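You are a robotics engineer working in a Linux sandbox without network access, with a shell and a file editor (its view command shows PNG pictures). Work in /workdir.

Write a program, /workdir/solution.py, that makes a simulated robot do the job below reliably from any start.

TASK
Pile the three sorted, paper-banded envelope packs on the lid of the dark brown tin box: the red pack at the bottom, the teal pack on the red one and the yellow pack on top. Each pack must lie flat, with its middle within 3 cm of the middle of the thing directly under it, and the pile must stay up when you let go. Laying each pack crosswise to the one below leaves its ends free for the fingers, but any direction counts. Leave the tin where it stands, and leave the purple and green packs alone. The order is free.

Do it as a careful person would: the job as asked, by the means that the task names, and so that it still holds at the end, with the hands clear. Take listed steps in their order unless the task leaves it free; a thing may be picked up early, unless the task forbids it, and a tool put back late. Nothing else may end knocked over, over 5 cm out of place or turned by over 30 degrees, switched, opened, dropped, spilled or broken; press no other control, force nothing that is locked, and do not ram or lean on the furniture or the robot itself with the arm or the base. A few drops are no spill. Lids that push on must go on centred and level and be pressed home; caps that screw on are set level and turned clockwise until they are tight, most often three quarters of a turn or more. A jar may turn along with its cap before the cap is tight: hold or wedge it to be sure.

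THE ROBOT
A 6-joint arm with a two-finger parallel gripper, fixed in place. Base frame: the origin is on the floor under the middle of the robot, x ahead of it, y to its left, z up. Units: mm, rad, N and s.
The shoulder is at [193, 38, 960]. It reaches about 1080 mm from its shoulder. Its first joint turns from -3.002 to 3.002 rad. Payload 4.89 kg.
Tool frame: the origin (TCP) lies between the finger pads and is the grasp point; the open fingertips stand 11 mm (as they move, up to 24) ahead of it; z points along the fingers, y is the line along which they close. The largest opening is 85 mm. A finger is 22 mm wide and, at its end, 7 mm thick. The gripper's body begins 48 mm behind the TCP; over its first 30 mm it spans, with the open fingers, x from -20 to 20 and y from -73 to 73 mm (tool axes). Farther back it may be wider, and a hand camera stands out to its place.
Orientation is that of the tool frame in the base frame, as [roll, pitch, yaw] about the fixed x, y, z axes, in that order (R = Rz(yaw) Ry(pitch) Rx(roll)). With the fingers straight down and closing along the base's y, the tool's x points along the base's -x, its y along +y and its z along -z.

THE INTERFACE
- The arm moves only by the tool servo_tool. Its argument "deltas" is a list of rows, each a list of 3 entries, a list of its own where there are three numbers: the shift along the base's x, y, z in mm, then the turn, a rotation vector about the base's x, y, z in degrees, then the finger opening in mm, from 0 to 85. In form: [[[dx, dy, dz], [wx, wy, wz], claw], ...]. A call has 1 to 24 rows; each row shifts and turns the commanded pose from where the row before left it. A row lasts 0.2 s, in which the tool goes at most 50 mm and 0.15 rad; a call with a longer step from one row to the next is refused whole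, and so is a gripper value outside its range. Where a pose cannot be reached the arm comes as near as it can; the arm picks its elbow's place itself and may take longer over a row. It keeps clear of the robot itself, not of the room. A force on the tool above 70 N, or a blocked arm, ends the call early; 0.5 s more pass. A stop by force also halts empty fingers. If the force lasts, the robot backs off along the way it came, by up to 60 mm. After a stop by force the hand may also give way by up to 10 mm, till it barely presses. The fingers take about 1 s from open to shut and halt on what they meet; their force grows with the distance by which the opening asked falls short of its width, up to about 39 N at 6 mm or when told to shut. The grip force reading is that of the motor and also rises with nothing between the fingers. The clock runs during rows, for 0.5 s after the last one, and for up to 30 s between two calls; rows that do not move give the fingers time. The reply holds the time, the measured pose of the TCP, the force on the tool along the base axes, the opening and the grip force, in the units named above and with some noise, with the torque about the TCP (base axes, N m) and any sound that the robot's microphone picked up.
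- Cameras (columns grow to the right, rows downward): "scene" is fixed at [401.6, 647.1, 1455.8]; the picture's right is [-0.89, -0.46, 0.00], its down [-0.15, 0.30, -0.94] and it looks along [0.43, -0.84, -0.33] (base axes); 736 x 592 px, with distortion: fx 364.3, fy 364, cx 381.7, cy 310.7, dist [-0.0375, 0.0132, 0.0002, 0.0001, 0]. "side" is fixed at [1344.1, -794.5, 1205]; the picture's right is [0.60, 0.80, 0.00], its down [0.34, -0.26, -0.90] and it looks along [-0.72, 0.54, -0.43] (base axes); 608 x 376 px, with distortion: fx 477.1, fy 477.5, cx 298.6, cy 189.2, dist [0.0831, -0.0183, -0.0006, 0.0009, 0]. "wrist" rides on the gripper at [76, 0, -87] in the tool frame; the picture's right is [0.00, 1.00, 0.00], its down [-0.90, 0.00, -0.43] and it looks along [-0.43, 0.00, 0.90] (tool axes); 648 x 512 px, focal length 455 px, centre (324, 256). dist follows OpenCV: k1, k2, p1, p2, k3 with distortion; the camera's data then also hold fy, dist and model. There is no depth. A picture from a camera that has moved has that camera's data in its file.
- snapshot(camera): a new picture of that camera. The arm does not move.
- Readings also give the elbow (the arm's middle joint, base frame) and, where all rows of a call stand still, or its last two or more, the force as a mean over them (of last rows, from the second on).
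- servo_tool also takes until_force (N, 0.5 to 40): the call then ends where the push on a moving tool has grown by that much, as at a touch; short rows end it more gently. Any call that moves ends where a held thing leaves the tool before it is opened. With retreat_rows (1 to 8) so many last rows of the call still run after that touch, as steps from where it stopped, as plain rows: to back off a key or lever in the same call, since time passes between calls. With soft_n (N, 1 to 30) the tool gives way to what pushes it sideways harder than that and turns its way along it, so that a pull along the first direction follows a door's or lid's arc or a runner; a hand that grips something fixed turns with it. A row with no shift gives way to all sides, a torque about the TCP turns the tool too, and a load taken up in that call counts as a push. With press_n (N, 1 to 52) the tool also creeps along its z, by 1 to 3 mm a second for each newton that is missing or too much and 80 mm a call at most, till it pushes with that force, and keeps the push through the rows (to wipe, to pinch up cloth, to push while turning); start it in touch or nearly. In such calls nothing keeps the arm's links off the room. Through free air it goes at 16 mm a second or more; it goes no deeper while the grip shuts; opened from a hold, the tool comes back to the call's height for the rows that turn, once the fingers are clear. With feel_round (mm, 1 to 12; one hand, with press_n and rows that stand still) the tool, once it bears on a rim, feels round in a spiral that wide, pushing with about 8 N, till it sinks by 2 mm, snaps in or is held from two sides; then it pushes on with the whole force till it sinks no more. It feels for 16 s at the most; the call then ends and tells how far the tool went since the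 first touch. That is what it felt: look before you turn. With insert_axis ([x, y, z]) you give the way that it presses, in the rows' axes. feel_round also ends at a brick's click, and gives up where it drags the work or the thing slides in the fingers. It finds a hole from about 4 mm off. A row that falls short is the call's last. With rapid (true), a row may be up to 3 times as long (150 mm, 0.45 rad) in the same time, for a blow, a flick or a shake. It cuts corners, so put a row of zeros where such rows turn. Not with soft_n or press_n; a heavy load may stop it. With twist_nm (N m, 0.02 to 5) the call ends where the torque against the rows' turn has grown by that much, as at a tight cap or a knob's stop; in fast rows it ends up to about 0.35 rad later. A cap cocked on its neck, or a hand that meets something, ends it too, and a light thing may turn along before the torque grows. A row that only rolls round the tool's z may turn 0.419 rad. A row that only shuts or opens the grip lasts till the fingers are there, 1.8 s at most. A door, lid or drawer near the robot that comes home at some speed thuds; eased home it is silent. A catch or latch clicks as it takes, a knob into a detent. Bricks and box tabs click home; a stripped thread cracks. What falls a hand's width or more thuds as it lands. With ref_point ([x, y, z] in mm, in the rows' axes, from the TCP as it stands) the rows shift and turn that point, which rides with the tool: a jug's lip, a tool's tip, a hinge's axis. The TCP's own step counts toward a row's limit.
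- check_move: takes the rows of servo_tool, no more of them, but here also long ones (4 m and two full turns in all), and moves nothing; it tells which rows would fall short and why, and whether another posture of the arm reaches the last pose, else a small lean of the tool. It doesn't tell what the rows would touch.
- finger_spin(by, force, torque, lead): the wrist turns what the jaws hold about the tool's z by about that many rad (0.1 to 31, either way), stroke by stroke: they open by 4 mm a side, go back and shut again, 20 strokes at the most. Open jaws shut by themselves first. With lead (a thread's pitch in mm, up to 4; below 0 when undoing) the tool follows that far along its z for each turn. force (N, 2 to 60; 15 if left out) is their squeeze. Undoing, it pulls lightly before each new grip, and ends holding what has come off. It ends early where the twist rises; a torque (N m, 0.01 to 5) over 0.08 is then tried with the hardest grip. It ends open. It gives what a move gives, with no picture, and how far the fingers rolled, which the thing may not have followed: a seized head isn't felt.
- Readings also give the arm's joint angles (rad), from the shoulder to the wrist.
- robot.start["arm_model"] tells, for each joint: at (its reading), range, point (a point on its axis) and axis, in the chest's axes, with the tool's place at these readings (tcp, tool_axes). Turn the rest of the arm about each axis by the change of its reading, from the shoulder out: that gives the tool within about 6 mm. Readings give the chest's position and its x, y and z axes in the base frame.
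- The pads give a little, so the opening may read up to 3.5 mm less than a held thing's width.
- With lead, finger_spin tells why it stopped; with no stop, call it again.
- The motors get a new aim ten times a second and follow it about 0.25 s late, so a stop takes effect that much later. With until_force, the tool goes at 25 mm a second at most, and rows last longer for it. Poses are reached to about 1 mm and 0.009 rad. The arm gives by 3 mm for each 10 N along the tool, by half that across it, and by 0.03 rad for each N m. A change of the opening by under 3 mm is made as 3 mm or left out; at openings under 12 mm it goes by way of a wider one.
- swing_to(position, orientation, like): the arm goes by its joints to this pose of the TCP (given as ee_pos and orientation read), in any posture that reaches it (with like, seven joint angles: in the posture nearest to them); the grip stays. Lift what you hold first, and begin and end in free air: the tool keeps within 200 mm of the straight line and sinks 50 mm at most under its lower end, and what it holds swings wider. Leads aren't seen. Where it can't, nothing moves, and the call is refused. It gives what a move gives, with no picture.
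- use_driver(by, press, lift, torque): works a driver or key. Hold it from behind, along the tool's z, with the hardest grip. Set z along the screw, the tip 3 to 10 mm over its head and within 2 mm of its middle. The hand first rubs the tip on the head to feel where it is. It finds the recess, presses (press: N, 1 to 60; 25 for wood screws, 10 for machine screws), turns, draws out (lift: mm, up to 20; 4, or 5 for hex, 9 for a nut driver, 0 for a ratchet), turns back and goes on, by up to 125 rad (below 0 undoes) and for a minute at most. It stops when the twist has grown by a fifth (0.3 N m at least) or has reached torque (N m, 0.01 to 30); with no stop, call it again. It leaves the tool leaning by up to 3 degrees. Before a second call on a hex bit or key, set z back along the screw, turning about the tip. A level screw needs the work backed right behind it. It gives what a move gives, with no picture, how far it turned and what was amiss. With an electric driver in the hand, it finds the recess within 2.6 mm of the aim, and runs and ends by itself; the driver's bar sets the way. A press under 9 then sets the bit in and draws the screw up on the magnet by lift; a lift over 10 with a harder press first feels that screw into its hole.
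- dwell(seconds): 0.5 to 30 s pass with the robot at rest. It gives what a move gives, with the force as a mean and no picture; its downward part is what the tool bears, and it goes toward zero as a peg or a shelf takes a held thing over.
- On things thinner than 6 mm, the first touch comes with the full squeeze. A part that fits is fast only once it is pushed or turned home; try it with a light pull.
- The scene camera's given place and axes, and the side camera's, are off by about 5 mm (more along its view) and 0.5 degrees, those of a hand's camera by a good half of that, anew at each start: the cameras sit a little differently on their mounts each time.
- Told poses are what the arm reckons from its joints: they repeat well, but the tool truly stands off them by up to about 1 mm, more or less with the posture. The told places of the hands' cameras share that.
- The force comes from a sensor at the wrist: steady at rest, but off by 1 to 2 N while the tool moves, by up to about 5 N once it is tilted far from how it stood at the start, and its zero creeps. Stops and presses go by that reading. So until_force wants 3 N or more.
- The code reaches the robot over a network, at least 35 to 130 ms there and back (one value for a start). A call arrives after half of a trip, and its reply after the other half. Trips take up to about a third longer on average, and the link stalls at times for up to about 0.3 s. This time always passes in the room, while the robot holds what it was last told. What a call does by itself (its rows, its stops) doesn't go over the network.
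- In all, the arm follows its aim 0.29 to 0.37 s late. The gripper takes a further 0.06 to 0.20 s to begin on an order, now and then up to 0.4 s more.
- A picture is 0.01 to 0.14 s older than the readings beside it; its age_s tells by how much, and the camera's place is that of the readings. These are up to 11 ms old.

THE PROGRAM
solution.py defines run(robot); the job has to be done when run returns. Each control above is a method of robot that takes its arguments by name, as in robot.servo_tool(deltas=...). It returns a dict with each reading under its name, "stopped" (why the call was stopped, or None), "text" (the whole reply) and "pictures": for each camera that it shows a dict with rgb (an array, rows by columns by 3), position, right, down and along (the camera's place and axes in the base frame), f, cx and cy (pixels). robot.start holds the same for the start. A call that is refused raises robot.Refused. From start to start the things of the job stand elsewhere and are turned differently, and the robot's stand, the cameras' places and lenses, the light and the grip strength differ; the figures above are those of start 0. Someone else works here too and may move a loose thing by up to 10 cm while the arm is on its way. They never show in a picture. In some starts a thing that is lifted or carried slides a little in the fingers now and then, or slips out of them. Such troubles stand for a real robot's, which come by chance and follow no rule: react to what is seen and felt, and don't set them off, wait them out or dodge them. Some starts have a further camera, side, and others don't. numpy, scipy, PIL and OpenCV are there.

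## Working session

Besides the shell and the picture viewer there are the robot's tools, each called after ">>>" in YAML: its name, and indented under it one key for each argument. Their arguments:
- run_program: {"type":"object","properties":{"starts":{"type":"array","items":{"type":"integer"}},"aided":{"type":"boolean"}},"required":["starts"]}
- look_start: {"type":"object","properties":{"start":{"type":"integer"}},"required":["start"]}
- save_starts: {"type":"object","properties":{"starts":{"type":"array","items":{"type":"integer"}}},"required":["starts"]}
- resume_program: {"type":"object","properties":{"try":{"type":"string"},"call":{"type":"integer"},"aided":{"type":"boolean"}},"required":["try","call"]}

Start 0 reads:
time: 0.0
ee_pos: [310.2, -384.6, 1039.8]
orientation: [3.142, 0.0, 3.141]
ft_force: [0.0, 0.0, 0.0]
torque: [0.0, 0.0, 0.0]
grip_width: 85.2
grip_force: 0.1
joint angles: [-1.29, -0.094, 0.0, 1.927, 1.833, 1.571, -1.29]
elbow: [56.0, 40.0, 1382.9]
chest position: [-0.1, -0.1, 960.0]
chest axes: [[1.0, 0.0, 0.0], [0.0, 1.0, 0.0], [0.0, 0.0, 1.0]]
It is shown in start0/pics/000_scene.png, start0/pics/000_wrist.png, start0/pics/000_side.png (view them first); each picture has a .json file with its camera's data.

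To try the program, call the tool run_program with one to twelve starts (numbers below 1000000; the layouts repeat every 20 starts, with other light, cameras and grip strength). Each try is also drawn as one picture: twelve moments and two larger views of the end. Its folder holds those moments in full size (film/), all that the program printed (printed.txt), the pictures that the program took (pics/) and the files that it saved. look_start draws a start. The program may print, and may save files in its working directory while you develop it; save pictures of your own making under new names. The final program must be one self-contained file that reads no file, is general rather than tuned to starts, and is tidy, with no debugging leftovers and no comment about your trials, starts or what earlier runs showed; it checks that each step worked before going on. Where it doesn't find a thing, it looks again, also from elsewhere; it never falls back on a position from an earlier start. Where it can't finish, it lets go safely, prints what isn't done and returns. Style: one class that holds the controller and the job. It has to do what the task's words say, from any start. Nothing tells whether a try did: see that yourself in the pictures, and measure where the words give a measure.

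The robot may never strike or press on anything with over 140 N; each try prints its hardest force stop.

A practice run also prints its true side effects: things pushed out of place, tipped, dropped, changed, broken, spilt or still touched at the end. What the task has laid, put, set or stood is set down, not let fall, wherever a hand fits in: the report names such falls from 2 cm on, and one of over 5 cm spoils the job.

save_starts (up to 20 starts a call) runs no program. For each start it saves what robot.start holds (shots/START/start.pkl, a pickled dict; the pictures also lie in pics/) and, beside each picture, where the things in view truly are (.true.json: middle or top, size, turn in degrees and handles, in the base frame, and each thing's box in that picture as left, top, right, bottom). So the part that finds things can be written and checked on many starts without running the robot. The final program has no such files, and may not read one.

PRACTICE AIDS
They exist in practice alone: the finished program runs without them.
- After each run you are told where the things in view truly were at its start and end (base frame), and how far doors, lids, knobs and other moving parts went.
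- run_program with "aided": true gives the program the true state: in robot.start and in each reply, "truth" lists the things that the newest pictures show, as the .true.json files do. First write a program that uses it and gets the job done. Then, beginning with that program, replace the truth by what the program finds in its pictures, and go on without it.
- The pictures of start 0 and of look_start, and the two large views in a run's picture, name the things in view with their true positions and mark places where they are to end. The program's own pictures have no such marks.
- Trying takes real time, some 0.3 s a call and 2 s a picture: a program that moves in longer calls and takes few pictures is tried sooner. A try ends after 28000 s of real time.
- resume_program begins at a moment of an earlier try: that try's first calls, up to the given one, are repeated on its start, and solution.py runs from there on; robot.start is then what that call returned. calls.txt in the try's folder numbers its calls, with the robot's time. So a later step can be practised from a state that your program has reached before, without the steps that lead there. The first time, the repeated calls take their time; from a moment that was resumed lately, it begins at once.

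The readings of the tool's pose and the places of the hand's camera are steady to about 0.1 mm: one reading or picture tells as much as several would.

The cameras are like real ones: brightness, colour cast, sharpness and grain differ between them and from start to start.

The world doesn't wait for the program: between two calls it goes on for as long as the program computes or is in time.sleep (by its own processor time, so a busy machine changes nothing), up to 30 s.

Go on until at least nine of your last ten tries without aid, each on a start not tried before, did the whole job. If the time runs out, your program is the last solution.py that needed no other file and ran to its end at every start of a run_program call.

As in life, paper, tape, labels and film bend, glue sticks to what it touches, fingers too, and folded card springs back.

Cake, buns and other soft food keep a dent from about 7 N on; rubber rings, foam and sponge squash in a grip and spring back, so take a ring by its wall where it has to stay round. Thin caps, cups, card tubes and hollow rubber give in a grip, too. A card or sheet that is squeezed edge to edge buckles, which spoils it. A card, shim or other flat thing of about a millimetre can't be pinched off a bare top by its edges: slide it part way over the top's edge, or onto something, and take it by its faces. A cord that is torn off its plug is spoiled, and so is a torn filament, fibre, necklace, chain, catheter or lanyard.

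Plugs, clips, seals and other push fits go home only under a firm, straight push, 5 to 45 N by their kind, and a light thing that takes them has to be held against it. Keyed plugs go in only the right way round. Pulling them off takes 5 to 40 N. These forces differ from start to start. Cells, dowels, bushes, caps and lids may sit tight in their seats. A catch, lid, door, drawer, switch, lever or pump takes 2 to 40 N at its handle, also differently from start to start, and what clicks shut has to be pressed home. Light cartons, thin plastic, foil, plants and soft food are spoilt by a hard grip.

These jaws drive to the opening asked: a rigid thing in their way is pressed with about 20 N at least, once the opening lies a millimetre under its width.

```bash
cd /workdir; ls -laR . | head -50; for f in start0/pics/*.json; do echo $f; cat $f; echo; done; nproc; free -g; python3 -c "import cv2, scipy, numpy, sys; print(cv2.__version__, scipy.__version__, numpy.__version__, sys.version)"
```

```text
.:
total 16
drwxr-xr-x  4 agent agent 4096 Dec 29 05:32 .
drwxr-xr-x 22 root  root  4096 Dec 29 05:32 ..
drwxr-xr-x  2 agent agent 4096 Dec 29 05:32 pics
drwxr-xr-x  3 agent agent 4096 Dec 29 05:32 start0

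./pics:
total 8
drwxr-xr-x 2 agent agent 4096 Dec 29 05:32 .
drwxr-xr-x 4 agent agent 4096 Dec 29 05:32 ..

./start0:
total 12
drwxr-xr-x 3 agent agent 4096 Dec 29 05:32 .
drwxr-xr-x 4 agent agent 4096 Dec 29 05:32 ..
drwxr-xr-x 2 agent agent 4096 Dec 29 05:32 pics

./start0/pics:
total 1264
drwxr-xr-x 2 agent agent   4096 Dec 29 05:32 .
drwxr-xr-x 3 agent agent   4096 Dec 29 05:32 ..
-rw-r--r-- 1 agent agent    274 Jan  1  1970 000_scene.json
-rw-r--r-- 1 agent agent 602659 Jan  1  1970 000_scene.png
-rw-r--r-- 1 agent agent    276 Jan  1  1970 000_side.json
-rw-r--r-- 1 agent agent 337722 Jan  1  1970 000_side.png
-rw-r--r-- 1 agent agent    195 Jan  1  1970 000_wrist.json
-rw-r--r-- 1 agent agent 323678 Jan  1  1970 000_wrist.png
start0/pics/000_scene.json
{"position": [401.6, 647.1, 1455.8], "right": [-0.8872, -0.4614, 0.0], "down": [-0.1544, 0.2969, -0.9423], "along": [0.4348, -0.836, -0.3346], "f": 364.3, "cx": 381.7, "cy": 310.7, "fy": 364.0, "dist": [-0.0375, 0.0132, 0.0002, 0.0001, 0], "model": "radial", "age_s": 0.083}
start0/pics/000_side.json
{"position": [1344.1, -794.5, 1205.0], "right": [0.6037, 0.7972, 0.0], "down": [0.3447, -0.2611, -0.9017], "along": [-0.7188, 0.5444, -0.4324], "f": 477.1, "cx": 298.6, "cy": 189.2, "fy": 477.5, "dist": [0.0831, -0.0183, -0.0006, 0.0009, 0], "model": "radial", "age_s": 0.074}
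start0/pics/000_wrist.json
{"position": [233.8, -384.9, 1125.9], "right": [0.0006, 1.0, 0.0001], "down": [0.9027, -0.0005, 0.4302], "along": [0.4302, -0.0001, -0.9027], "f": 454.8, "cx": 324.0, "cy": 256.0, "age_s": 0.092}
2
               total        used        free      shared  buff/cache   available
Mem:               3           0           3           0           0           3
Swap:              0           0           0
4.12.0 1.16.1 2.3.5 3.13.15 (main, Aug  5 2026, 12:25:43) [GCC 15.3.0]
```

View /workdir/start0/pics/000_scene.png

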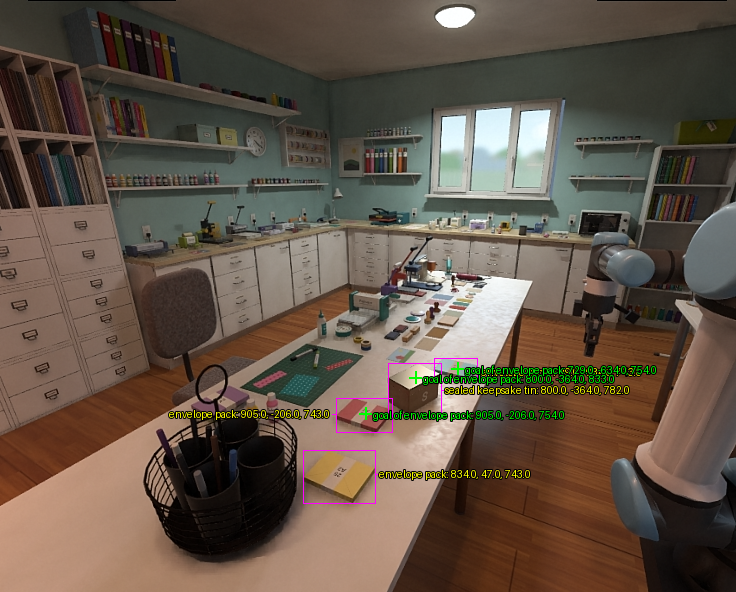

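View /workdir/start0/pics/000_wrist.png

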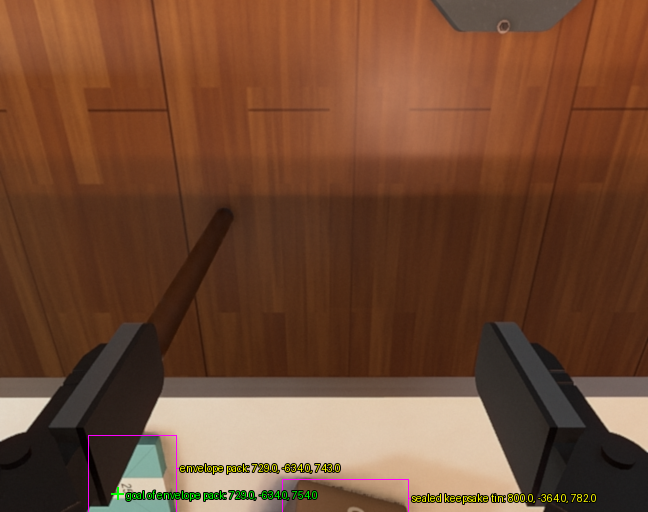

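View /workdir/start0/pics/000_side.png

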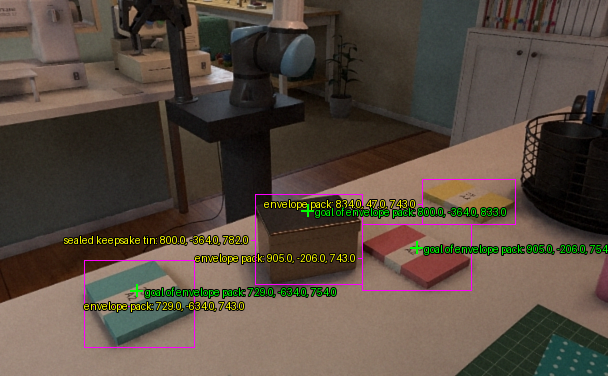

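>>> save_starts:
  starts: [0,1,2,3,4,5,6,7,8,9,10,11,12,13,14,15,16,17,18,19]

```text
shots/0: start.pkl, pics/000_scene.true.json, pics/000_wrist.true.json, pics/000_side.true.json
shots/1: start.pkl, pics/000_scene.true.json, pics/000_wrist.true.json, pics/000_side.true.json
shots/2: start.pkl, pics/000_scene.true.json, pics/000_wrist.true.json, pics/000_side.true.json
shots/3: start.pkl, pics/000_scene.true.json, pics/000_wrist.true.json, pics/000_side.true.json
shots/4: start.pkl, pics/000_scene.true.json, pics/000_wrist.true.json, pics/000_side.true.json
shots/5: start.pkl, pics/000_scene.true.json, pics/000_wrist.true.json, pics/000_side.true.json
shots/6: start.pkl, pics/000_scene.true.json, pics/000_wrist.true.json, pics/000_side.true.json
shots/7: start.pkl, pics/000_scene.true.json, pics/000_wrist.true.json, pics/000_side.true.json
shots/8: start.pkl, pics/000_scene.true.json, pics/000_wrist.true.json, pics/000_side.true.json
shots/9: start.pkl, pics/000_scene.true.json, pics/000_wrist.true.json, pics/000_side.true.json
shots/10: start.pkl, pics/000_scene.true.json, pics/000_wrist.true.json, pics/000_side.true.json
shots/11: start.pkl, pics/000_scene.true.json, pics/000_wrist.true.json, pics/000_side.true.json
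shots/12: start.pkl, pics/000_scene.true.json, pics/000_wrist.true.json, pics/000_side.true.json
shots/13: start.pkl, pics/000_scene.true.json, pics/000_wrist.true.json, pics/000_side.true.json
shots/14: start.pkl, pics/000_scene.true.json, pics/000_wrist.true.json, pics/000_side.true.json
shots/15: start.pkl, pics/000_scene.true.json, pics/000_wrist.true.json, pics/000_side.true.json
shots/16: start.pkl, pics/000_scene.true.json, pics/000_wrist.true.json, pics/000_side.true.json
shots/17: start.pkl, pics/000_scene.true.json, pics/000_wrist.true.json, pics/000_side.true.json
shots/18: start.pkl, pics/000_scene.true.json, pics/000_wrist.true.json, pics/000_side.true.json
shots/19: start.pkl, pics/000_scene.true.json, pics/000_wrist.true.json, pics/000_side.true.json
```

```bash
cd /workdir; ls -R shots/0 shots/1; cat shots/0/pics/000_scene.true.json; echo; python3 -c "
import pickle
s=pickle.load(open('shots/0/start.pkl','rb'))
for k,v in s.items():
    if k=='pictures':
        for c,p in v.items(): print(c,{a:(b if a!='rgb' else b.shape) for a,b in p.items()})
    else: print(k,repr(v))
"
```

```text
shots/0:
pics
start.pkl

shots/0/pics:
000_scene.json
000_scene.png
000_scene.true.json
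000_side.json
000_side.png
000_side.true.json
000_wrist.json
000_wrist.png
000_wrist.true.json

shots/1:
pics
start.pkl

shots/1/pics:
000_scene.json
000_scene.png
000_scene.true.json
000_side.json
000_side.png
000_side.true.json
000_wrist.json
000_wrist.png
000_wrist.true.json
{"time_s": 0.0, "things": [{"name": "envelope pack", "centre": [905.0, -206.0, 743.0], "size": [146.0, 111.0, 16.0], "yaw": 0.0, "tilt": 0, "foot_top_z": [735.0, 751.0], "box": [336, 398, 392, 432]}, {"name": "sealed keepsake tin", "centre": [800.0, -364.0, 782.0], "size": [150.0, 100.0, 95.0], "yaw": -111.0, "tilt": 0, "foot_top_z": [735.0, 830.0], "box": [388, 363, 441, 414]}, {"name": "envelope pack", "centre": [729.0, -634.0, 743.0], "size": [146.0, 111.0, 16.0], "yaw": 0.0, "tilt": 0, "foot_top_z": [735.0, 751.0], "box": [434, 358, 477, 381]}, {"name": "envelope pack", "centre": [834.0, 47.0, 743.0], "size": [146.0, 111.0, 16.0], "yaw": 0.0, "tilt": 0, "foot_top_z": [735.0, 751.0], "box": [303, 450, 375, 503]}]}
stopped None
text 'time: 0.0\nee_pos: [310.2, -384.6, 1039.8]\norientation: [3.142, 0.0, 3.141]\nft_force: [0.0, 0.0, 0.0]\ntorque: [0.0, 0.0, 0.0]\ngrip_width: 85.2\ngrip_force: 0.1\njoint angles: [-1.29, -0.094, 0.0, 1.927, 1.833, 1.571, -1.29]\nelbow: [56.0, 40.0, 1382.9]\nchest position: [-0.1, -0.1, 960.0]\nchest axes: [[1.0, 0.0, 0.0], [0.0, 1.0, 0.0], [0.0, 0.0, 1.0]]'
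time 0.0
ee_pos [310.2, -384.6, 1039.8]
orientation [3.142, 0.0, 3.141]
ft_force [0.0, 0.0, 0.0]
torque [0.0, 0.0, 0.0]
grip_width 85.2
grip_force 0.1
joint angles [-1.29, -0.094, 0.0, 1.927, 1.833, 1.571, -1.29]
elbow [56.0, 40.0, 1382.9]
chest position [-0.1, -0.1, 960.0]
chest axes [[1.0, 0.0, 0.0], [0.0, 1.0, 0.0], [0.0, 0.0, 1.0]]
scene {'position': array([ 401.6,  647.1, 1455.8]), 'right': array([-0.8872, -0.4614,  0.    ]), 'down': array([-0.1544,  0.2969, -0.9423]), 'along': array([ 0.4348, -0.836 , -0.3346]), 'f': 364.3, 'cx': 381.7, 'cy': 310.7, 'fy': 364.0, 'dist': array([-0.0375,  0.0132,  0.0002,  0.0001,  0.    ]), 'model': 'radial', 'age_s': 0.083, 'rgb': (592, 736, 3)}
wrist {'position': array([ 233.8, -384.9, 1125.9]), 'right': array([6.e-04, 1.e+00, 1.e-04]), 'down': array([ 9.027e-01, -5.000e-04,  4.302e-01]), 'along': array([ 4.302e-01, -1.000e-04, -9.027e-01]), 'f': 454.8, 'cx': 324.0, 'cy': 256.0, 'age_s': 0.092, 'rgb': (512, 648, 3)}
side {'position': array([1344.1, -794.5, 1205. ]), 'right': array([0.6037, 0.7972, 0.    ]), 'down': array([ 0.3447, -0.2611, -0.9017]), 'along': array([-0.7188,  0.5444, -0.4324]), 'f': 477.1, 'cx': 298.6, 'cy': 189.2, 'fy': 477.5, 'dist': array([ 0.0831, -0.0183, -0.0006,  0.0009,  0.    ]), 'model': 'radial', 'age_s': 0.074, 'rgb': (376, 608, 3)}
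arm_model {'at': [-1.29015, -0.0939, 0.0, 1.92649, 1.8326, 1.57097, -1.28997], 'range': [[-2.96706, 2.96706], [-1.65806, 1.95477], [0.0, 0.0], [0.03491, 2.86234], [-1.15192, 4.76475], [-2.96706, 2.96706], [-3.05433, 3.05433]], 'point': [[60.0, 0.0, 0.0], [192.6, 38.2, 0.0], [192.6, 38.2, 0.0], [55.7, 40.2, 423.1], [160.6, -323.6, 321.7], [282.6, -288.5, 321.7], [310.3, -384.6, 221.7]], 'axis': [[0.0, 0.0, 1.0], [0.9609, 0.2769, 0.0], [0.0, 0.0, 0.0], [0.9609, 0.2769, 0.0], [-0.9609, -0.2769, 0.0], [-0.2769, 0.9609, 0.0], [-0.0002, -0.0001, -1.0]], 'slides': [False, False, False, False, False, False, False], 'tcp': [310.2, -384.6, 79.6], 'tool_axes': [[-1.0, 0.0003, 0.0002], [0.0003, 1.0, -0.0001], [-0.0002, -0.0001, -1.0]]}
```

```bash
cd /workdir; python3 -c "
import pickle,json,glob
for i in range(20):
    s=pickle.load(open(f'shots/{i}/start.pkl','rb'))
    print('==',i,s['ee_pos'],s['orientation'],s['chest position'],list(s['pictures'].keys()), s['pictures']['scene']['position'],s['pictures']['scene']['rgb'].shape,s['pictures']['scene']['f'], s['pictures']['wrist']['f'])
    seen={}
    for f in sorted(glob.glob(f'shots/{i}/pics/*.true.json')):
        for t in json.load(open(f))['things']:
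            seen.setdefault((t['name'],tuple(t['centre'])),[t,[]])[1].append(f.split('_')[-1].split('.')[0])
    for k,(t,c) in seen.items(): print('  ',t['name'],t['centre'],t['size'],t['yaw'],t['foot_top_z'],c)
"
```

```text
== 0 [310.2, -384.6, 1039.8] [3.142, 0.0, 3.141] [-0.1, -0.1, 960.0] ['scene', 'wrist', 'side'] [ 401.6  647.1 1455.8] (592, 736, 3) 364.3 454.8
   envelope pack [905.0, -206.0, 743.0] [146.0, 111.0, 16.0] 0.0 [735.0, 751.0] ['scene', 'side', 'wrist']
   sealed keepsake tin [800.0, -364.0, 782.0] [150.0, 100.0, 95.0] -111.0 [735.0, 830.0] ['scene', 'side', 'wrist']
   envelope pack [729.0, -634.0, 743.0] [146.0, 111.0, 16.0] 0.0 [735.0, 751.0] ['scene', 'side', 'wrist']
   envelope pack [834.0, 47.0, 743.0] [146.0, 111.0, 16.0] 0.0 [735.0, 751.0] ['scene', 'side', 'wrist']
== 1 [456.6, -15.4, 994.2] [-3.142, -0.002, 3.141] [-0.1, 0.2, 960.0] ['scene', 'wrist', 'side'] [ 221.4  497.8 1294.6] (592, 736, 3) 325.6 454.8
   envelope pack [863.0, 87.0, 743.0] [146.0, 111.0, 16.0] 0.0 [735.0, 751.0] ['scene', 'side', 'wrist']
   sealed keepsake tin [865.0, -192.0, 782.0] [150.0, 100.0, 95.0] -129.0 [735.0, 830.0] ['scene', 'side', 'wrist']
   envelope pack [728.0, -370.0, 743.0] [146.0, 111.0, 16.0] 0.0 [735.0, 751.0] ['scene', 'side', 'wrist']
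   envelope pack [675.0, 259.0, 743.0] [146.0, 111.0, 16.0] 0.0 [735.0, 751.0] ['scene', 'side', 'wrist']
== 2 [604.1, -170.0, 986.0] [3.142, 0.0, -3.142] [-0.0, 0.1, 959.8] ['scene', 'wrist', 'side'] [  52.9 -499.1 1295.2] (592, 736, 3) 345.2 454.8
   envelope pack [833.0, -182.0, 743.0] [146.0, 111.0, 16.0] 0.0 [735.0, 751.0] ['scene', 'side', 'wrist']
   sealed keepsake tin [725.0, -379.0, 782.0] [150.0, 100.0, 95.0] -19.0 [735.0, 830.0] ['scene', 'side', 'wrist']
   envelope pack [747.0, -601.0, 743.0] [146.0, 111.0, 16.0] 0.0 [735.0, 751.0] ['scene', 'side', 'wrist']
   envelope pack [805.0, -11.0, 743.0] [146.0, 111.0, 16.0] 0.0 [735.0, 751.0] ['scene', 'side', 'wrist']
== 3 [466.7, -311.5, 976.4] [-3.141, 0.0, 3.141] [0.0, -0.1, 960.1] ['scene', 'wrist', 'side'] [ 222.8  648.4 1455.6] (592, 736, 3) 319.1 454.8
   envelope pack [680.0, -57.0, 743.0] [146.0, 111.0, 16.0] 0.0 [735.0, 751.0] ['scene', 'side', 'wrist']
   sealed keepsake tin [621.0, -253.0, 782.0] [150.0, 100.0, 95.0] -90.0 [735.0, 830.0] ['scene', 'side', 'wrist']
   envelope pack [815.0, -336.0, 743.0] [146.0, 111.0, 16.0] 0.0 [735.0, 751.0] ['scene', 'side', 'wrist']
   envelope pack [652.0, 190.0, 743.0] [146.0, 111.0, 16.0] 0.0 [735.0, 751.0] ['scene', 'side', 'wrist']
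== 4 [518.0, -340.3, 1008.8] [3.142, 0.0, -3.142] [0.0, -0.1, 960.1] ['scene', 'wrist', 'side'] [  51.8  647.4 1295.3] (592, 736, 3) 390.2 454.8
   envelope pack [868.0, -177.0, 743.0] [146.0, 111.0, 16.0] 0.0 [735.0, 751.0] ['scene', 'side', 'wrist']
   sealed keepsake tin [811.0, -349.0, 782.0] [150.0, 100.0, 95.0] -153.0 [735.0, 830.0] ['scene', 'side', 'wrist']
   envelope pack [787.0, -615.0, 743.0] [146.0, 111.0, 16.0] 0.0 [735.0, 751.0] ['scene', 'side', 'wrist']
   envelope pack [672.0, -62.0, 743.0] [146.0, 111.0, 16.0] 0.0 [735.0, 751.0] ['scene', 'side', 'wrist']
== 5 [441.9, -315.9, 1030.6] [3.142, 0.0, 3.141] [0.1, 0.0, 960.0] ['scene', 'wrist', 'side'] [ 221.2  646.9 1455.7] (592, 736, 3) 330.4 454.8
   envelope pack [753.0, -74.0, 743.0] [146.0, 111.0, 16.0] 0.0 [735.0, 751.0] ['scene', 'side', 'wrist']
   sealed keepsake tin [886.0, -216.0, 782.0] [150.0, 100.0, 95.0] -162.0 [735.0, 830.0] ['scene', 'side', 'wrist']
   envelope pack [651.0, -317.0, 743.0] [146.0, 111.0, 16.0] 0.0 [735.0, 751.0] ['scene', 'side', 'wrist']
   envelope pack [737.0, 204.0, 743.0] [146.0, 111.0, 16.0] 0.0 [735.0, 751.0] ['scene', 'side', 'wrist']
== 6 [486.0, -220.4, 1031.4] [-3.14, 0.0, 3.141] [0.0, -0.0, 960.0] ['scene', 'wrist', 'side'] [  50.7  646.7 1295.9] (592, 736, 3) 403.7 454.8
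   envelope pack [814.0, -198.0, 743.0] [146.0, 111.0, 16.0] 0.0 [735.0, 751.0] ['scene', 'side', 'wrist']
   sealed keepsake tin [898.0, -356.0, 782.0] [150.0, 100.0, 95.0] -168.0 [735.0, 830.0] ['scene', 'side', 'wrist']
   envelope pack [850.0, -671.0, 743.0] [146.0, 111.0, 16.0] 0.0 [735.0, 751.0] ['scene', 'side', 'wrist']
   envelope pack [661.0, -67.0, 743.0] [146.0, 111.0, 16.0] 0.0 [735.0, 751.0] ['scene', 'side', 'wrist']
== 7 [566.8, -300.0, 1043.7] [-3.142, 0.0, -3.141] [0.0, 0.1, 960.1] ['scene', 'wrist', 'side'] [ 222.5 -647.6 1296.2] (592, 736, 3) 346.4 454.8
   envelope pack [730.0, 89.0, 743.0] [146.0, 111.0, 16.0] 0.0 [735.0, 751.0] ['scene', 'side', 'wrist']
   sealed keepsake tin [829.0, -87.0, 782.0] [150.0, 100.0, 95.0] 145.0 [735.0, 830.0] ['scene', 'side', 'wrist']
   envelope pack [848.0, -265.0, 743.0] [146.0, 111.0, 16.0] 0.0 [735.0, 751.0] ['scene', 'side', 'wrist']
   envelope pack [747.0, 225.0, 743.0] [146.0, 111.0, 16.0] 0.0 [735.0, 751.0] ['scene', 'side', 'wrist']
== 8 [261.7, -417.6, 1067.5] [-3.141, 0.0, -3.141] [-0.0, 0.1, 959.9] ['scene', 'wrist', 'side'] [ 399.7 -647.8 1294.1] (592, 736, 3) 301.5 454.8
   envelope pack [795.0, -145.0, 743.0] [146.0, 111.0, 16.0] 0.0 [735.0, 751.0] ['scene', 'side', 'wrist']
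   sealed keepsake tin [729.0, -352.0, 782.0] [150.0, 100.0, 95.0] 32.0 [735.0, 830.0] ['scene', 'side', 'wrist']
   envelope pack [672.0, -582.0, 743.0] [146.0, 111.0, 16.0] 0.0 [735.0, 751.0] ['scene', 'side', 'wrist']
   envelope pack [686.0, 66.0, 743.0] [146.0, 111.0, 16.0] 0.0 [735.0, 751.0] ['scene', 'side', 'wrist']
== 9 [489.8, -168.0, 1005.8] [3.141, 0.0, 3.141] [0.0, -0.1, 960.0] ['scene', 'wrist', 'side'] [  52.  -497.5 1295.4] (592, 736, 3) 302.0 454.8
   envelope pack [866.0, -35.0, 743.0] [146.0, 111.0, 16.0] 0.0 [735.0, 751.0] ['scene', 'side', 'wrist']
   sealed keepsake tin [723.0, -242.0, 782.0] [150.0, 100.0, 95.0] -40.0 [735.0, 830.0] ['scene', 'side', 'wrist']
   envelope pack [770.0, -439.0, 743.0] [146.0, 111.0, 16.0] 0.0 [735.0, 751.0] ['scene', 'side', 'wrist']
   envelope pack [723.0, 204.0, 743.0] [146.0, 111.0, 16.0] 0.0 [735.0, 751.0] ['scene', 'side', 'wrist']
== 10 [291.8, -380.4, 1039.8] [3.141, 0.0, 3.141] [-0.1, 0.1, 959.9] ['scene', 'wrist', 'side'] [ 400.4 -647.1 1295. ] (592, 736, 3) 399.9 454.8
   envelope pack [772.0, -51.0, 743.0] [146.0, 111.0, 16.0] 0.0 [735.0, 751.0] ['scene', 'side', 'wrist']
   sealed keepsake tin [879.0, -245.0, 782.0] [150.0, 100.0, 95.0] -170.0 [735.0, 830.0] ['scene', 'side', 'wrist']
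   envelope pack [700.0, -311.0, 743.0] [146.0, 111.0, 16.0] 0.0 [735.0, 751.0] ['scene', 'side', 'wrist']
   envelope pack [691.0, 205.0, 743.0] [146.0, 111.0, 16.0] 0.0 [735.0, 751.0] ['scene', 'side', 'wrist']
== 11 [248.9, -372.6, 1002.8] [3.141, -0.002, 3.141] [-0.2, 0.1, 960.0] ['scene', 'wrist', 'side'] [  52.4 -649.1 1294.6] (592, 736, 3) 327.0 454.8
   envelope pack [705.0, -49.0, 743.0] [146.0, 111.0, 16.0] 0.0 [735.0, 751.0] ['scene', 'side', 'wrist']
   sealed keepsake tin [825.0, -246.0, 782.0] [150.0, 100.0, 95.0] -160.0 [735.0, 830.0] ['scene', 'side', 'wrist']
   envelope pack [949.0, -433.0, 743.0] [146.0, 111.0, 16.0] 0.0 [735.0, 751.0] ['scene', 'side', 'wrist']
   envelope pack [902.0, 68.0, 743.0] [146.0, 111.0, 16.0] 0.0 [735.0, 751.0] ['scene', 'side', 'wrist']
== 12 [535.1, 166.6, 1003.4] [3.14, 0.0, 3.138] [-0.1, -0.2, 960.0] ['scene', 'wrist', 'side'] [ 222.  -498.5 1294.4] (592, 736, 3) 302.0 454.8
   envelope pack [661.0, -192.0, 743.0] [146.0, 111.0, 16.0] 0.0 [735.0, 751.0] ['scene', 'side', 'wrist']
   sealed keepsake tin [750.0, -357.0, 782.0] [150.0, 100.0, 95.0] 162.0 [735.0, 830.0] ['scene', 'side', 'wrist']
   envelope pack [655.0, -508.0, 743.0] [146.0, 111.0, 16.0] 0.0 [735.0, 751.0] ['scene', 'side', 'wrist']
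   envelope pack [765.0, 34.0, 743.0] [146.0, 111.0, 16.0] 0.0 [735.0, 751.0] ['scene', 'side', 'wrist']
   felt pen [935.0, 282.0, 860.0] [13.0, 13.0, 195.0] -90.0 [763.0, 958.0] ['scene', 'side', 'wrist']
   black caddy cup [937.0, 197.0, 827.0] [104.0, 101.0, 135.0] -90.0 [759.0, 894.0] ['scene', 'side', 'wrist']
== 13 [201.3, -476.7, 1012.2] [3.141, 0.0, 3.141] [-0.0, -0.3, 960.0] ['scene', 'wrist', 'side'] [  51.6  647.1 1295.7] (592, 736, 3) 324.6 454.8
   envelope pack [813.0, -266.0, 743.0] [146.0, 111.0, 16.0] 0.0 [735.0, 751.0] ['scene', 'side', 'wrist']
   sealed keepsake tin [713.0, -451.0, 782.0] [150.0, 100.0, 95.0] 159.0 [735.0, 830.0] ['scene', 'side', 'wrist']
   envelope pack [673.0, -679.0, 743.0] [146.0, 111.0, 16.0] 0.0 [735.0, 751.0] ['scene', 'side', 'wrist']
   envelope pack [709.0, -81.0, 743.0] [146.0, 111.0, 16.0] 0.0 [735.0, 751.0] ['scene', 'side', 'wrist']
== 14 [580.2, 133.2, 969.0] [3.138, 0.002, -3.141] [0.2, 0.1, 959.9] ['scene', 'wrist', 'side'] [ 402.4 -498.9 1294.7] (592, 736, 3) 300.5 454.8
   envelope pack [662.0, -7.0, 743.0] [146.0, 111.0, 16.0] 0.0 [735.0, 751.0] ['scene', 'side', 'wrist']
   sealed keepsake tin [774.0, -161.0, 782.0] [150.0, 100.0, 95.0] 24.0 [735.0, 830.0] ['scene', 'side', 'wrist']
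   envelope pack [702.0, -317.0, 743.0] [146.0, 111.0, 16.0] 0.0 [735.0, 751.0] ['scene', 'side', 'wrist']
   envelope pack [850.0, 98.0, 743.0] [146.0, 111.0, 16.0] 0.0 [735.0, 751.0] ['scene', 'side', 'wrist']
   black caddy cup [887.0, 247.0, 827.0] [104.0, 101.0, 135.0] -90.0 [759.0, 894.0] ['scene', 'side', 'wrist']
   felt pen [885.0, 332.0, 860.0] [13.0, 13.0, 195.0] -90.0 [763.0, 958.0] ['scene', 'side', 'wrist']
   felt pen [894.0, 384.0, 860.0] [13.0, 13.0, 195.0] -91.0 [763.0, 958.0] ['scene', 'side', 'wrist']
   felt pen [937.0, 322.0, 860.0] [13.0, 13.0, 195.0] -91.0 [763.0, 958.0] ['scene', 'side', 'wrist']
   black caddy cup [916.0, 353.0, 827.0] [104.0, 101.0, 135.0] -90.0 [759.0, 894.0] ['scene', 'side', 'wrist']Traceback (most recent call last):
  File "<string>", line 10, in <module>
    for k,(t,c) in seen.items(): print('  ',t['name'],t['centre'],t['size'],t['yaw'],t['foot_top_z'],c)
                                                                  ~^^^^^^^^
KeyError: 'size'
```

```bash
cd /workdir; mkdir -p v; python3 -c "
import cv2,numpy as np
for g in range(5):
    ims=[cv2.imread(f'shots/{i}/pics/000_scene.png') for i in range(4*g,4*g+4)]
    ims=[cv2.resize(m,(736,592)) for m in ims]
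    cv2.imwrite(f'v/scene{g}.png',np.vstack([np.hstack(ims[:2]),np.hstack(ims[2:])]))
"
```

```text
(no output)
```

```bash
cd /workdir; python3 -c "
import pickle,json,glob
for i in range(14,20):
    s=pickle.load(open(f'shots/{i}/start.pkl','rb'))
    print('==',i,s['ee_pos'],s['orientation'],s['chest position'],list(s['pictures'].keys()), s['pictures']['scene']['position'],s['pictures']['scene']['rgb'].shape,s['pictures']['scene']['f'], s['pictures']['wrist']['f'])
    for t in json.load(open(f'shots/{i}/pics/000_scene.true.json'))['things']: print('  ',t)
"
```

```text
== 14 [580.2, 133.2, 969.0] [3.138, 0.002, -3.141] [0.2, 0.1, 959.9] ['scene', 'wrist', 'side'] [ 402.4 -498.9 1294.7] (592, 736, 3) 300.5 454.8
   {'name': 'envelope pack', 'centre': [662.0, -7.0, 743.0], 'size': [146.0, 111.0, 16.0], 'yaw': 0.0, 'tilt': 0, 'foot_top_z': [735.0, 751.0], 'box': [184, 333, 270, 399]}
   {'name': 'sealed keepsake tin', 'centre': [774.0, -161.0, 782.0], 'size': [150.0, 100.0, 95.0], 'yaw': 24.0, 'tilt': 0, 'foot_top_z': [735.0, 830.0], 'box': [275, 302, 337, 378]}
   {'name': 'envelope pack', 'centre': [702.0, -317.0, 743.0], 'size': [146.0, 111.0, 16.0], 'yaw': 0.0, 'tilt': 0, 'foot_top_z': [735.0, 751.0], 'box': [315, 362, 397, 443]}
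   {'name': 'envelope pack', 'centre': [850.0, 98.0, 743.0], 'size': [146.0, 111.0, 16.0], 'yaw': 0.0, 'tilt': 0, 'foot_top_z': [735.0, 751.0], 'box': [216, 282, 283, 327]}
   {'name': 'black caddy cup', 'centre': [887.0, 247.0, 827.0], 'size': [104.0, 101.0, 135.0], 'yaw': -90.0, 'tilt': 0, 'foot_top_z': [759.0, 894.0], 'box': [181, 229, 234, 287]}
   {'name': 'felt pen', 'centre': [885.0, 332.0, 860.0], 'size': [13.0, 13.0, 195.0], 'yaw': -90.0, 'tilt': 8, 'foot_top_z': [763.0, 958.0], 'box': [167, 213, 183, 235]}
   {'name': 'felt pen', 'centre': [894.0, 384.0, 860.0], 'size': [13.0, 13.0, 195.0], 'yaw': -91.0, 'tilt': 8, 'foot_top_z': [763.0, 958.0], 'box': [153, 207, 176, 235]}
   {'name': 'felt pen', 'centre': [937.0, 322.0, 860.0], 'size': [13.0, 13.0, 195.0], 'yaw': -91.0, 'tilt': 8, 'foot_top_z': [763.0, 958.0], 'box': [191, 204, 202, 230]}
   {'name': 'black caddy cup', 'centre': [916.0, 353.0, 827.0], 'size': [104.0, 101.0, 135.0], 'yaw': -90.0, 'tilt': 0, 'foot_top_z': [759.0, 894.0], 'box': [165, 219, 206, 274]}
   {'name': 'turning tool caddy basket', 'centre': [954.0, 285.0, 804.0], 'handles': [[954.0, 285.0, 1105.0]], 'moves': 'turns', 'axis': [0.0, 0.0, 1.0], 'pivot': [954.0, 285.0, 755.0], 'now': -0.0, 'shut_open': [0.0, 360.0], 'box': [151, 144, 274, 293]}
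   {'name': 'black caddy cup', 'centre': [993.0, 218.0, 827.0], 'size': [104.0, 101.0, 135.0], 'yaw': -90.0, 'tilt': 0, 'foot_top_z': [759.0, 894.0], 'box': [220, 217, 264, 271]}
== 15 [378.8, -357.5, 987.4] [-3.142, 0.0, -3.142] [0.1, 0.1, 960.1] ['scene', 'wrist', 'side'] [ 221.9  647.4 1455.4] (592, 736, 3) 406.5 454.8
   {'name': 'envelope pack', 'centre': [796.0, 66.0, 743.0], 'size': [146.0, 111.0, 16.0], 'yaw': 0.0, 'tilt': 0, 'foot_top_z': [735.0, 751.0], 'box': [300, 400, 372, 451]}
   {'name': 'sealed keepsake tin', 'centre': [859.0, -91.0, 782.0], 'size': [150.0, 100.0, 95.0], 'yaw': -77.0, 'tilt': 0, 'foot_top_z': [735.0, 830.0], 'box': [327, 343, 383, 406]}
   {'name': 'envelope pack', 'centre': [920.0, -383.0, 743.0], 'size': [146.0, 111.0, 16.0], 'yaw': 0.0, 'tilt': 0, 'foot_top_z': [735.0, 751.0], 'box': [371, 326, 423, 354]}
   {'name': 'envelope pack', 'centre': [768.0, 234.0, 743.0], 'size': [146.0, 111.0, 16.0], 'yaw': 0.0, 'tilt': 0, 'foot_top_z': [735.0, 751.0], 'box': [253, 439, 336, 506]}
== 16 [549.9, -292.6, 1008.2] [3.142, 0.0, 3.142] [0.2, 0.0, 960.0] ['scene', 'wrist', 'side'] [ 401.6  646.9 1456. ] (592, 736, 3) 345.9 454.8
   {'name': 'envelope pack', 'centre': [828.0, -127.0, 743.0], 'size': [146.0, 111.0, 16.0], 'yaw': 0.0, 'tilt': 0, 'foot_top_z': [735.0, 751.0], 'box': [339, 434, 398, 476]}
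   {'name': 'sealed keepsake tin', 'centre': [672.0, -399.0, 782.0], 'size': [150.0, 100.0, 95.0], 'yaw': 127.0, 'tilt': 0, 'foot_top_z': [735.0, 830.0], 'box': [426, 387, 470, 437]}
   {'name': 'envelope pack', 'centre': [843.0, -506.0, 743.0], 'size': [146.0, 111.0, 16.0], 'yaw': 0.0, 'tilt': 0, 'foot_top_z': [735.0, 751.0], 'box': [390, 384, 427, 408]}
   {'name': 'envelope pack', 'centre': [722.0, 7.0, 743.0], 'size': [146.0, 111.0, 16.0], 'yaw': 0.0, 'tilt': 0, 'foot_top_z': [735.0, 751.0], 'box': [344, 472, 414, 527]}
== 17 [559.8, -37.7, 1042.2] [-3.14, 0.0, 3.14] [0.1, -0.2, 960.2] ['scene', 'wrist', 'side'] [ 222.4  647.6 1296. ] (592, 736, 3) 364.3 454.8
   {'name': 'envelope pack', 'centre': [724.0, -29.0, 743.0], 'size': [146.0, 111.0, 16.0], 'yaw': 0.0, 'tilt': 0, 'foot_top_z': [735.0, 751.0], 'box': [398, 404, 468, 450]}
   {'name': 'sealed keepsake tin', 'centre': [818.0, -186.0, 782.0], 'size': [150.0, 100.0, 95.0], 'yaw': -32.0, 'tilt': 0, 'foot_top_z': [735.0, 830.0], 'box': [418, 354, 468, 408]}
   {'name': 'envelope pack', 'centre': [855.0, -350.0, 743.0], 'size': [146.0, 111.0, 16.0], 'yaw': 0.0, 'tilt': 0, 'foot_top_z': [735.0, 751.0], 'box': [452, 359, 488, 386]}
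   {'name': 'envelope pack', 'centre': [733.0, 251.0, 743.0], 'size': [146.0, 111.0, 16.0], 'yaw': 0.0, 'tilt': 0, 'foot_top_z': [735.0, 751.0], 'box': [306, 446, 390, 513]}
== 18 [442.7, -183.5, 1009.8] [-3.14, 0.0, 3.14] [-0.1, 0.0, 959.8] ['scene', 'wrist', 'side'] [  50.9  496.6 1456.5] (592, 736, 3) 309.2 454.8
   {'name': 'envelope pack', 'centre': [663.0, -262.0, 743.0], 'size': [146.0, 111.0, 16.0], 'yaw': 0.0, 'tilt': 0, 'foot_top_z': [735.0, 751.0], 'box': [228, 468, 289, 505]}
   {'name': 'sealed keepsake tin', 'centre': [852.0, -370.0, 782.0], 'size': [150.0, 100.0, 95.0], 'yaw': 110.0, 'tilt': 0, 'foot_top_z': [735.0, 830.0], 'box': [209, 422, 255, 470]}
   {'name': 'envelope pack', 'centre': [741.0, -527.0, 743.0], 'size': [146.0, 111.0, 16.0], 'yaw': 0.0, 'tilt': 0, 'foot_top_z': [735.0, 751.0], 'box': [260, 426, 307, 450]}
   {'name': 'envelope pack', 'centre': [830.0, -154.0, 743.0], 'size': [146.0, 111.0, 16.0], 'yaw': 0.0, 'tilt': 0, 'foot_top_z': [735.0, 751.0], 'box': [155, 479, 224, 520]}
== 19 [623.0, -52.2, 1073.2] [3.142, 0.0, -3.141] [0.1, 0.0, 960.0] ['scene', 'wrist', 'side'] [ 402.1 -498.1 1295. ] (592, 736, 3) 397.7 454.8
   {'name': 'envelope pack', 'centre': [711.0, 71.0, 743.0], 'size': [146.0, 111.0, 16.0], 'yaw': 0.0, 'tilt': 0, 'foot_top_z': [735.0, 751.0], 'box': [237, 330, 328, 395]}
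   {'name': 'sealed keepsake tin', 'centre': [797.0, -145.0, 782.0], 'size': [150.0, 100.0, 95.0], 'yaw': -28.0, 'tilt': 0, 'foot_top_z': [735.0, 830.0], 'box': [340, 329, 439, 419]}
   {'name': 'envelope pack', 'centre': [738.0, -292.0, 743.0], 'size': [146.0, 111.0, 16.0], 'yaw': 0.0, 'tilt': 0, 'foot_top_z': [735.0, 751.0], 'box': [376, 407, 485, 510]}
   {'name': 'envelope pack', 'centre': [740.0, 339.0, 743.0], 'size': [146.0, 111.0, 16.0], 'yaw': 0.0, 'tilt': 0, 'foot_top_z': [735.0, 751.0], 'box': [191, 284, 266, 329]}
```

View /workdir/v/scene0.png

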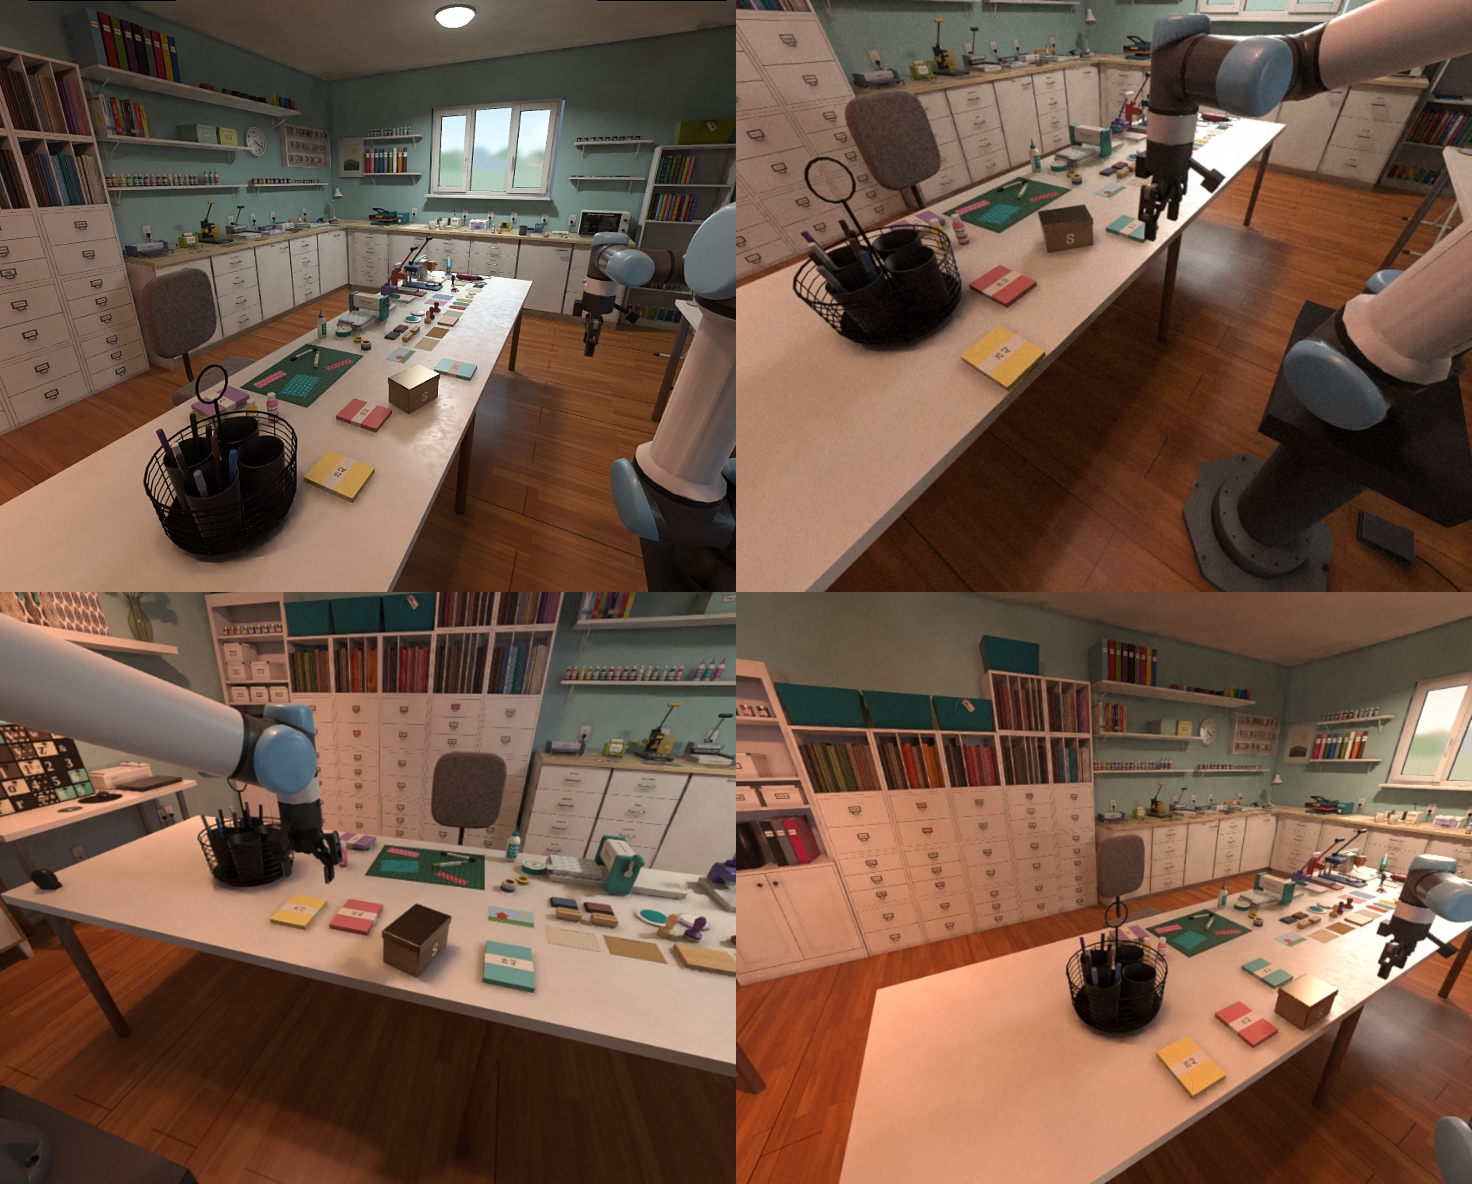

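```bash
cd /workdir; cat > util.py <<'E'
import cv2,numpy as np,pickle,json
def proj(p,P):
    d=np.asarray(P,float)-np.asarray(p['position'])
    z=d@np.asarray(p['along']); x=d@np.asarray(p['right'])/z; y=d@np.asarray(p['down'])/z
    r2=x*x+y*y
    ok=z>1
    if 'dist' in p and p['dist'] is not None:
        k1,k2,p1,p2,k3=p['dist']; s=1+k1*r2+k2*r2**2+k3*r2**3
        x,y=x*s+2*p1*x*y+p2*(r2+2*x*x), y*s+p1*(r2+2*y*y)+2*p2*x*y
        ok&=r2<3
    u=p['f']*x+p['cx']; v=p.get('fy',p['f'])*y+p['cy']
    return np.where(ok,u,-1e4),np.where(ok,v,-1e4)
def top(p,z,x0=500,x1=1300,y0=-900,y1=600,s=2):
    X,Y=np.meshgrid(np.arange(x1,x0,-s),np.arange(y1,y0,-s),indexing='ij')
    u,v=proj(p,np.stack([X,Y,np.full(X.shape,z)],-1))
    return cv2.remap(p['rgb'],u.astype('f4'),v.astype('f4'),cv2.INTER_CUBIC)
def load(i): return pickle.load(open(f'/workdir/shots/{i}/start.pkl','rb'))
def loadpic(f):
    p=json.load(open(f.replace('.png','.json'))); p['rgb']=cv2.imread(f)[...,::-1].copy(); 
    for k in('position','right','down','along'): p[k]=np.array(p[k])
    return p
E
python3 -c "
from util import *
for g in range(3):
    ims=[]
    for i in range(8*g,min(20,8*g+8)):
        m=top(load(i)['pictures']['scene'],751,450,1300)[...,::-1].copy(); cv2.putText(m,str(i),(5,25),0,1,(0,255,0),2); ims.append(m)
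    cv2.imwrite(f'v/top{g}.png',np.vstack([np.hstack(ims[k:k+2]) for k in range(0,len(ims),2)]))
"
```

```text
(no output)
```

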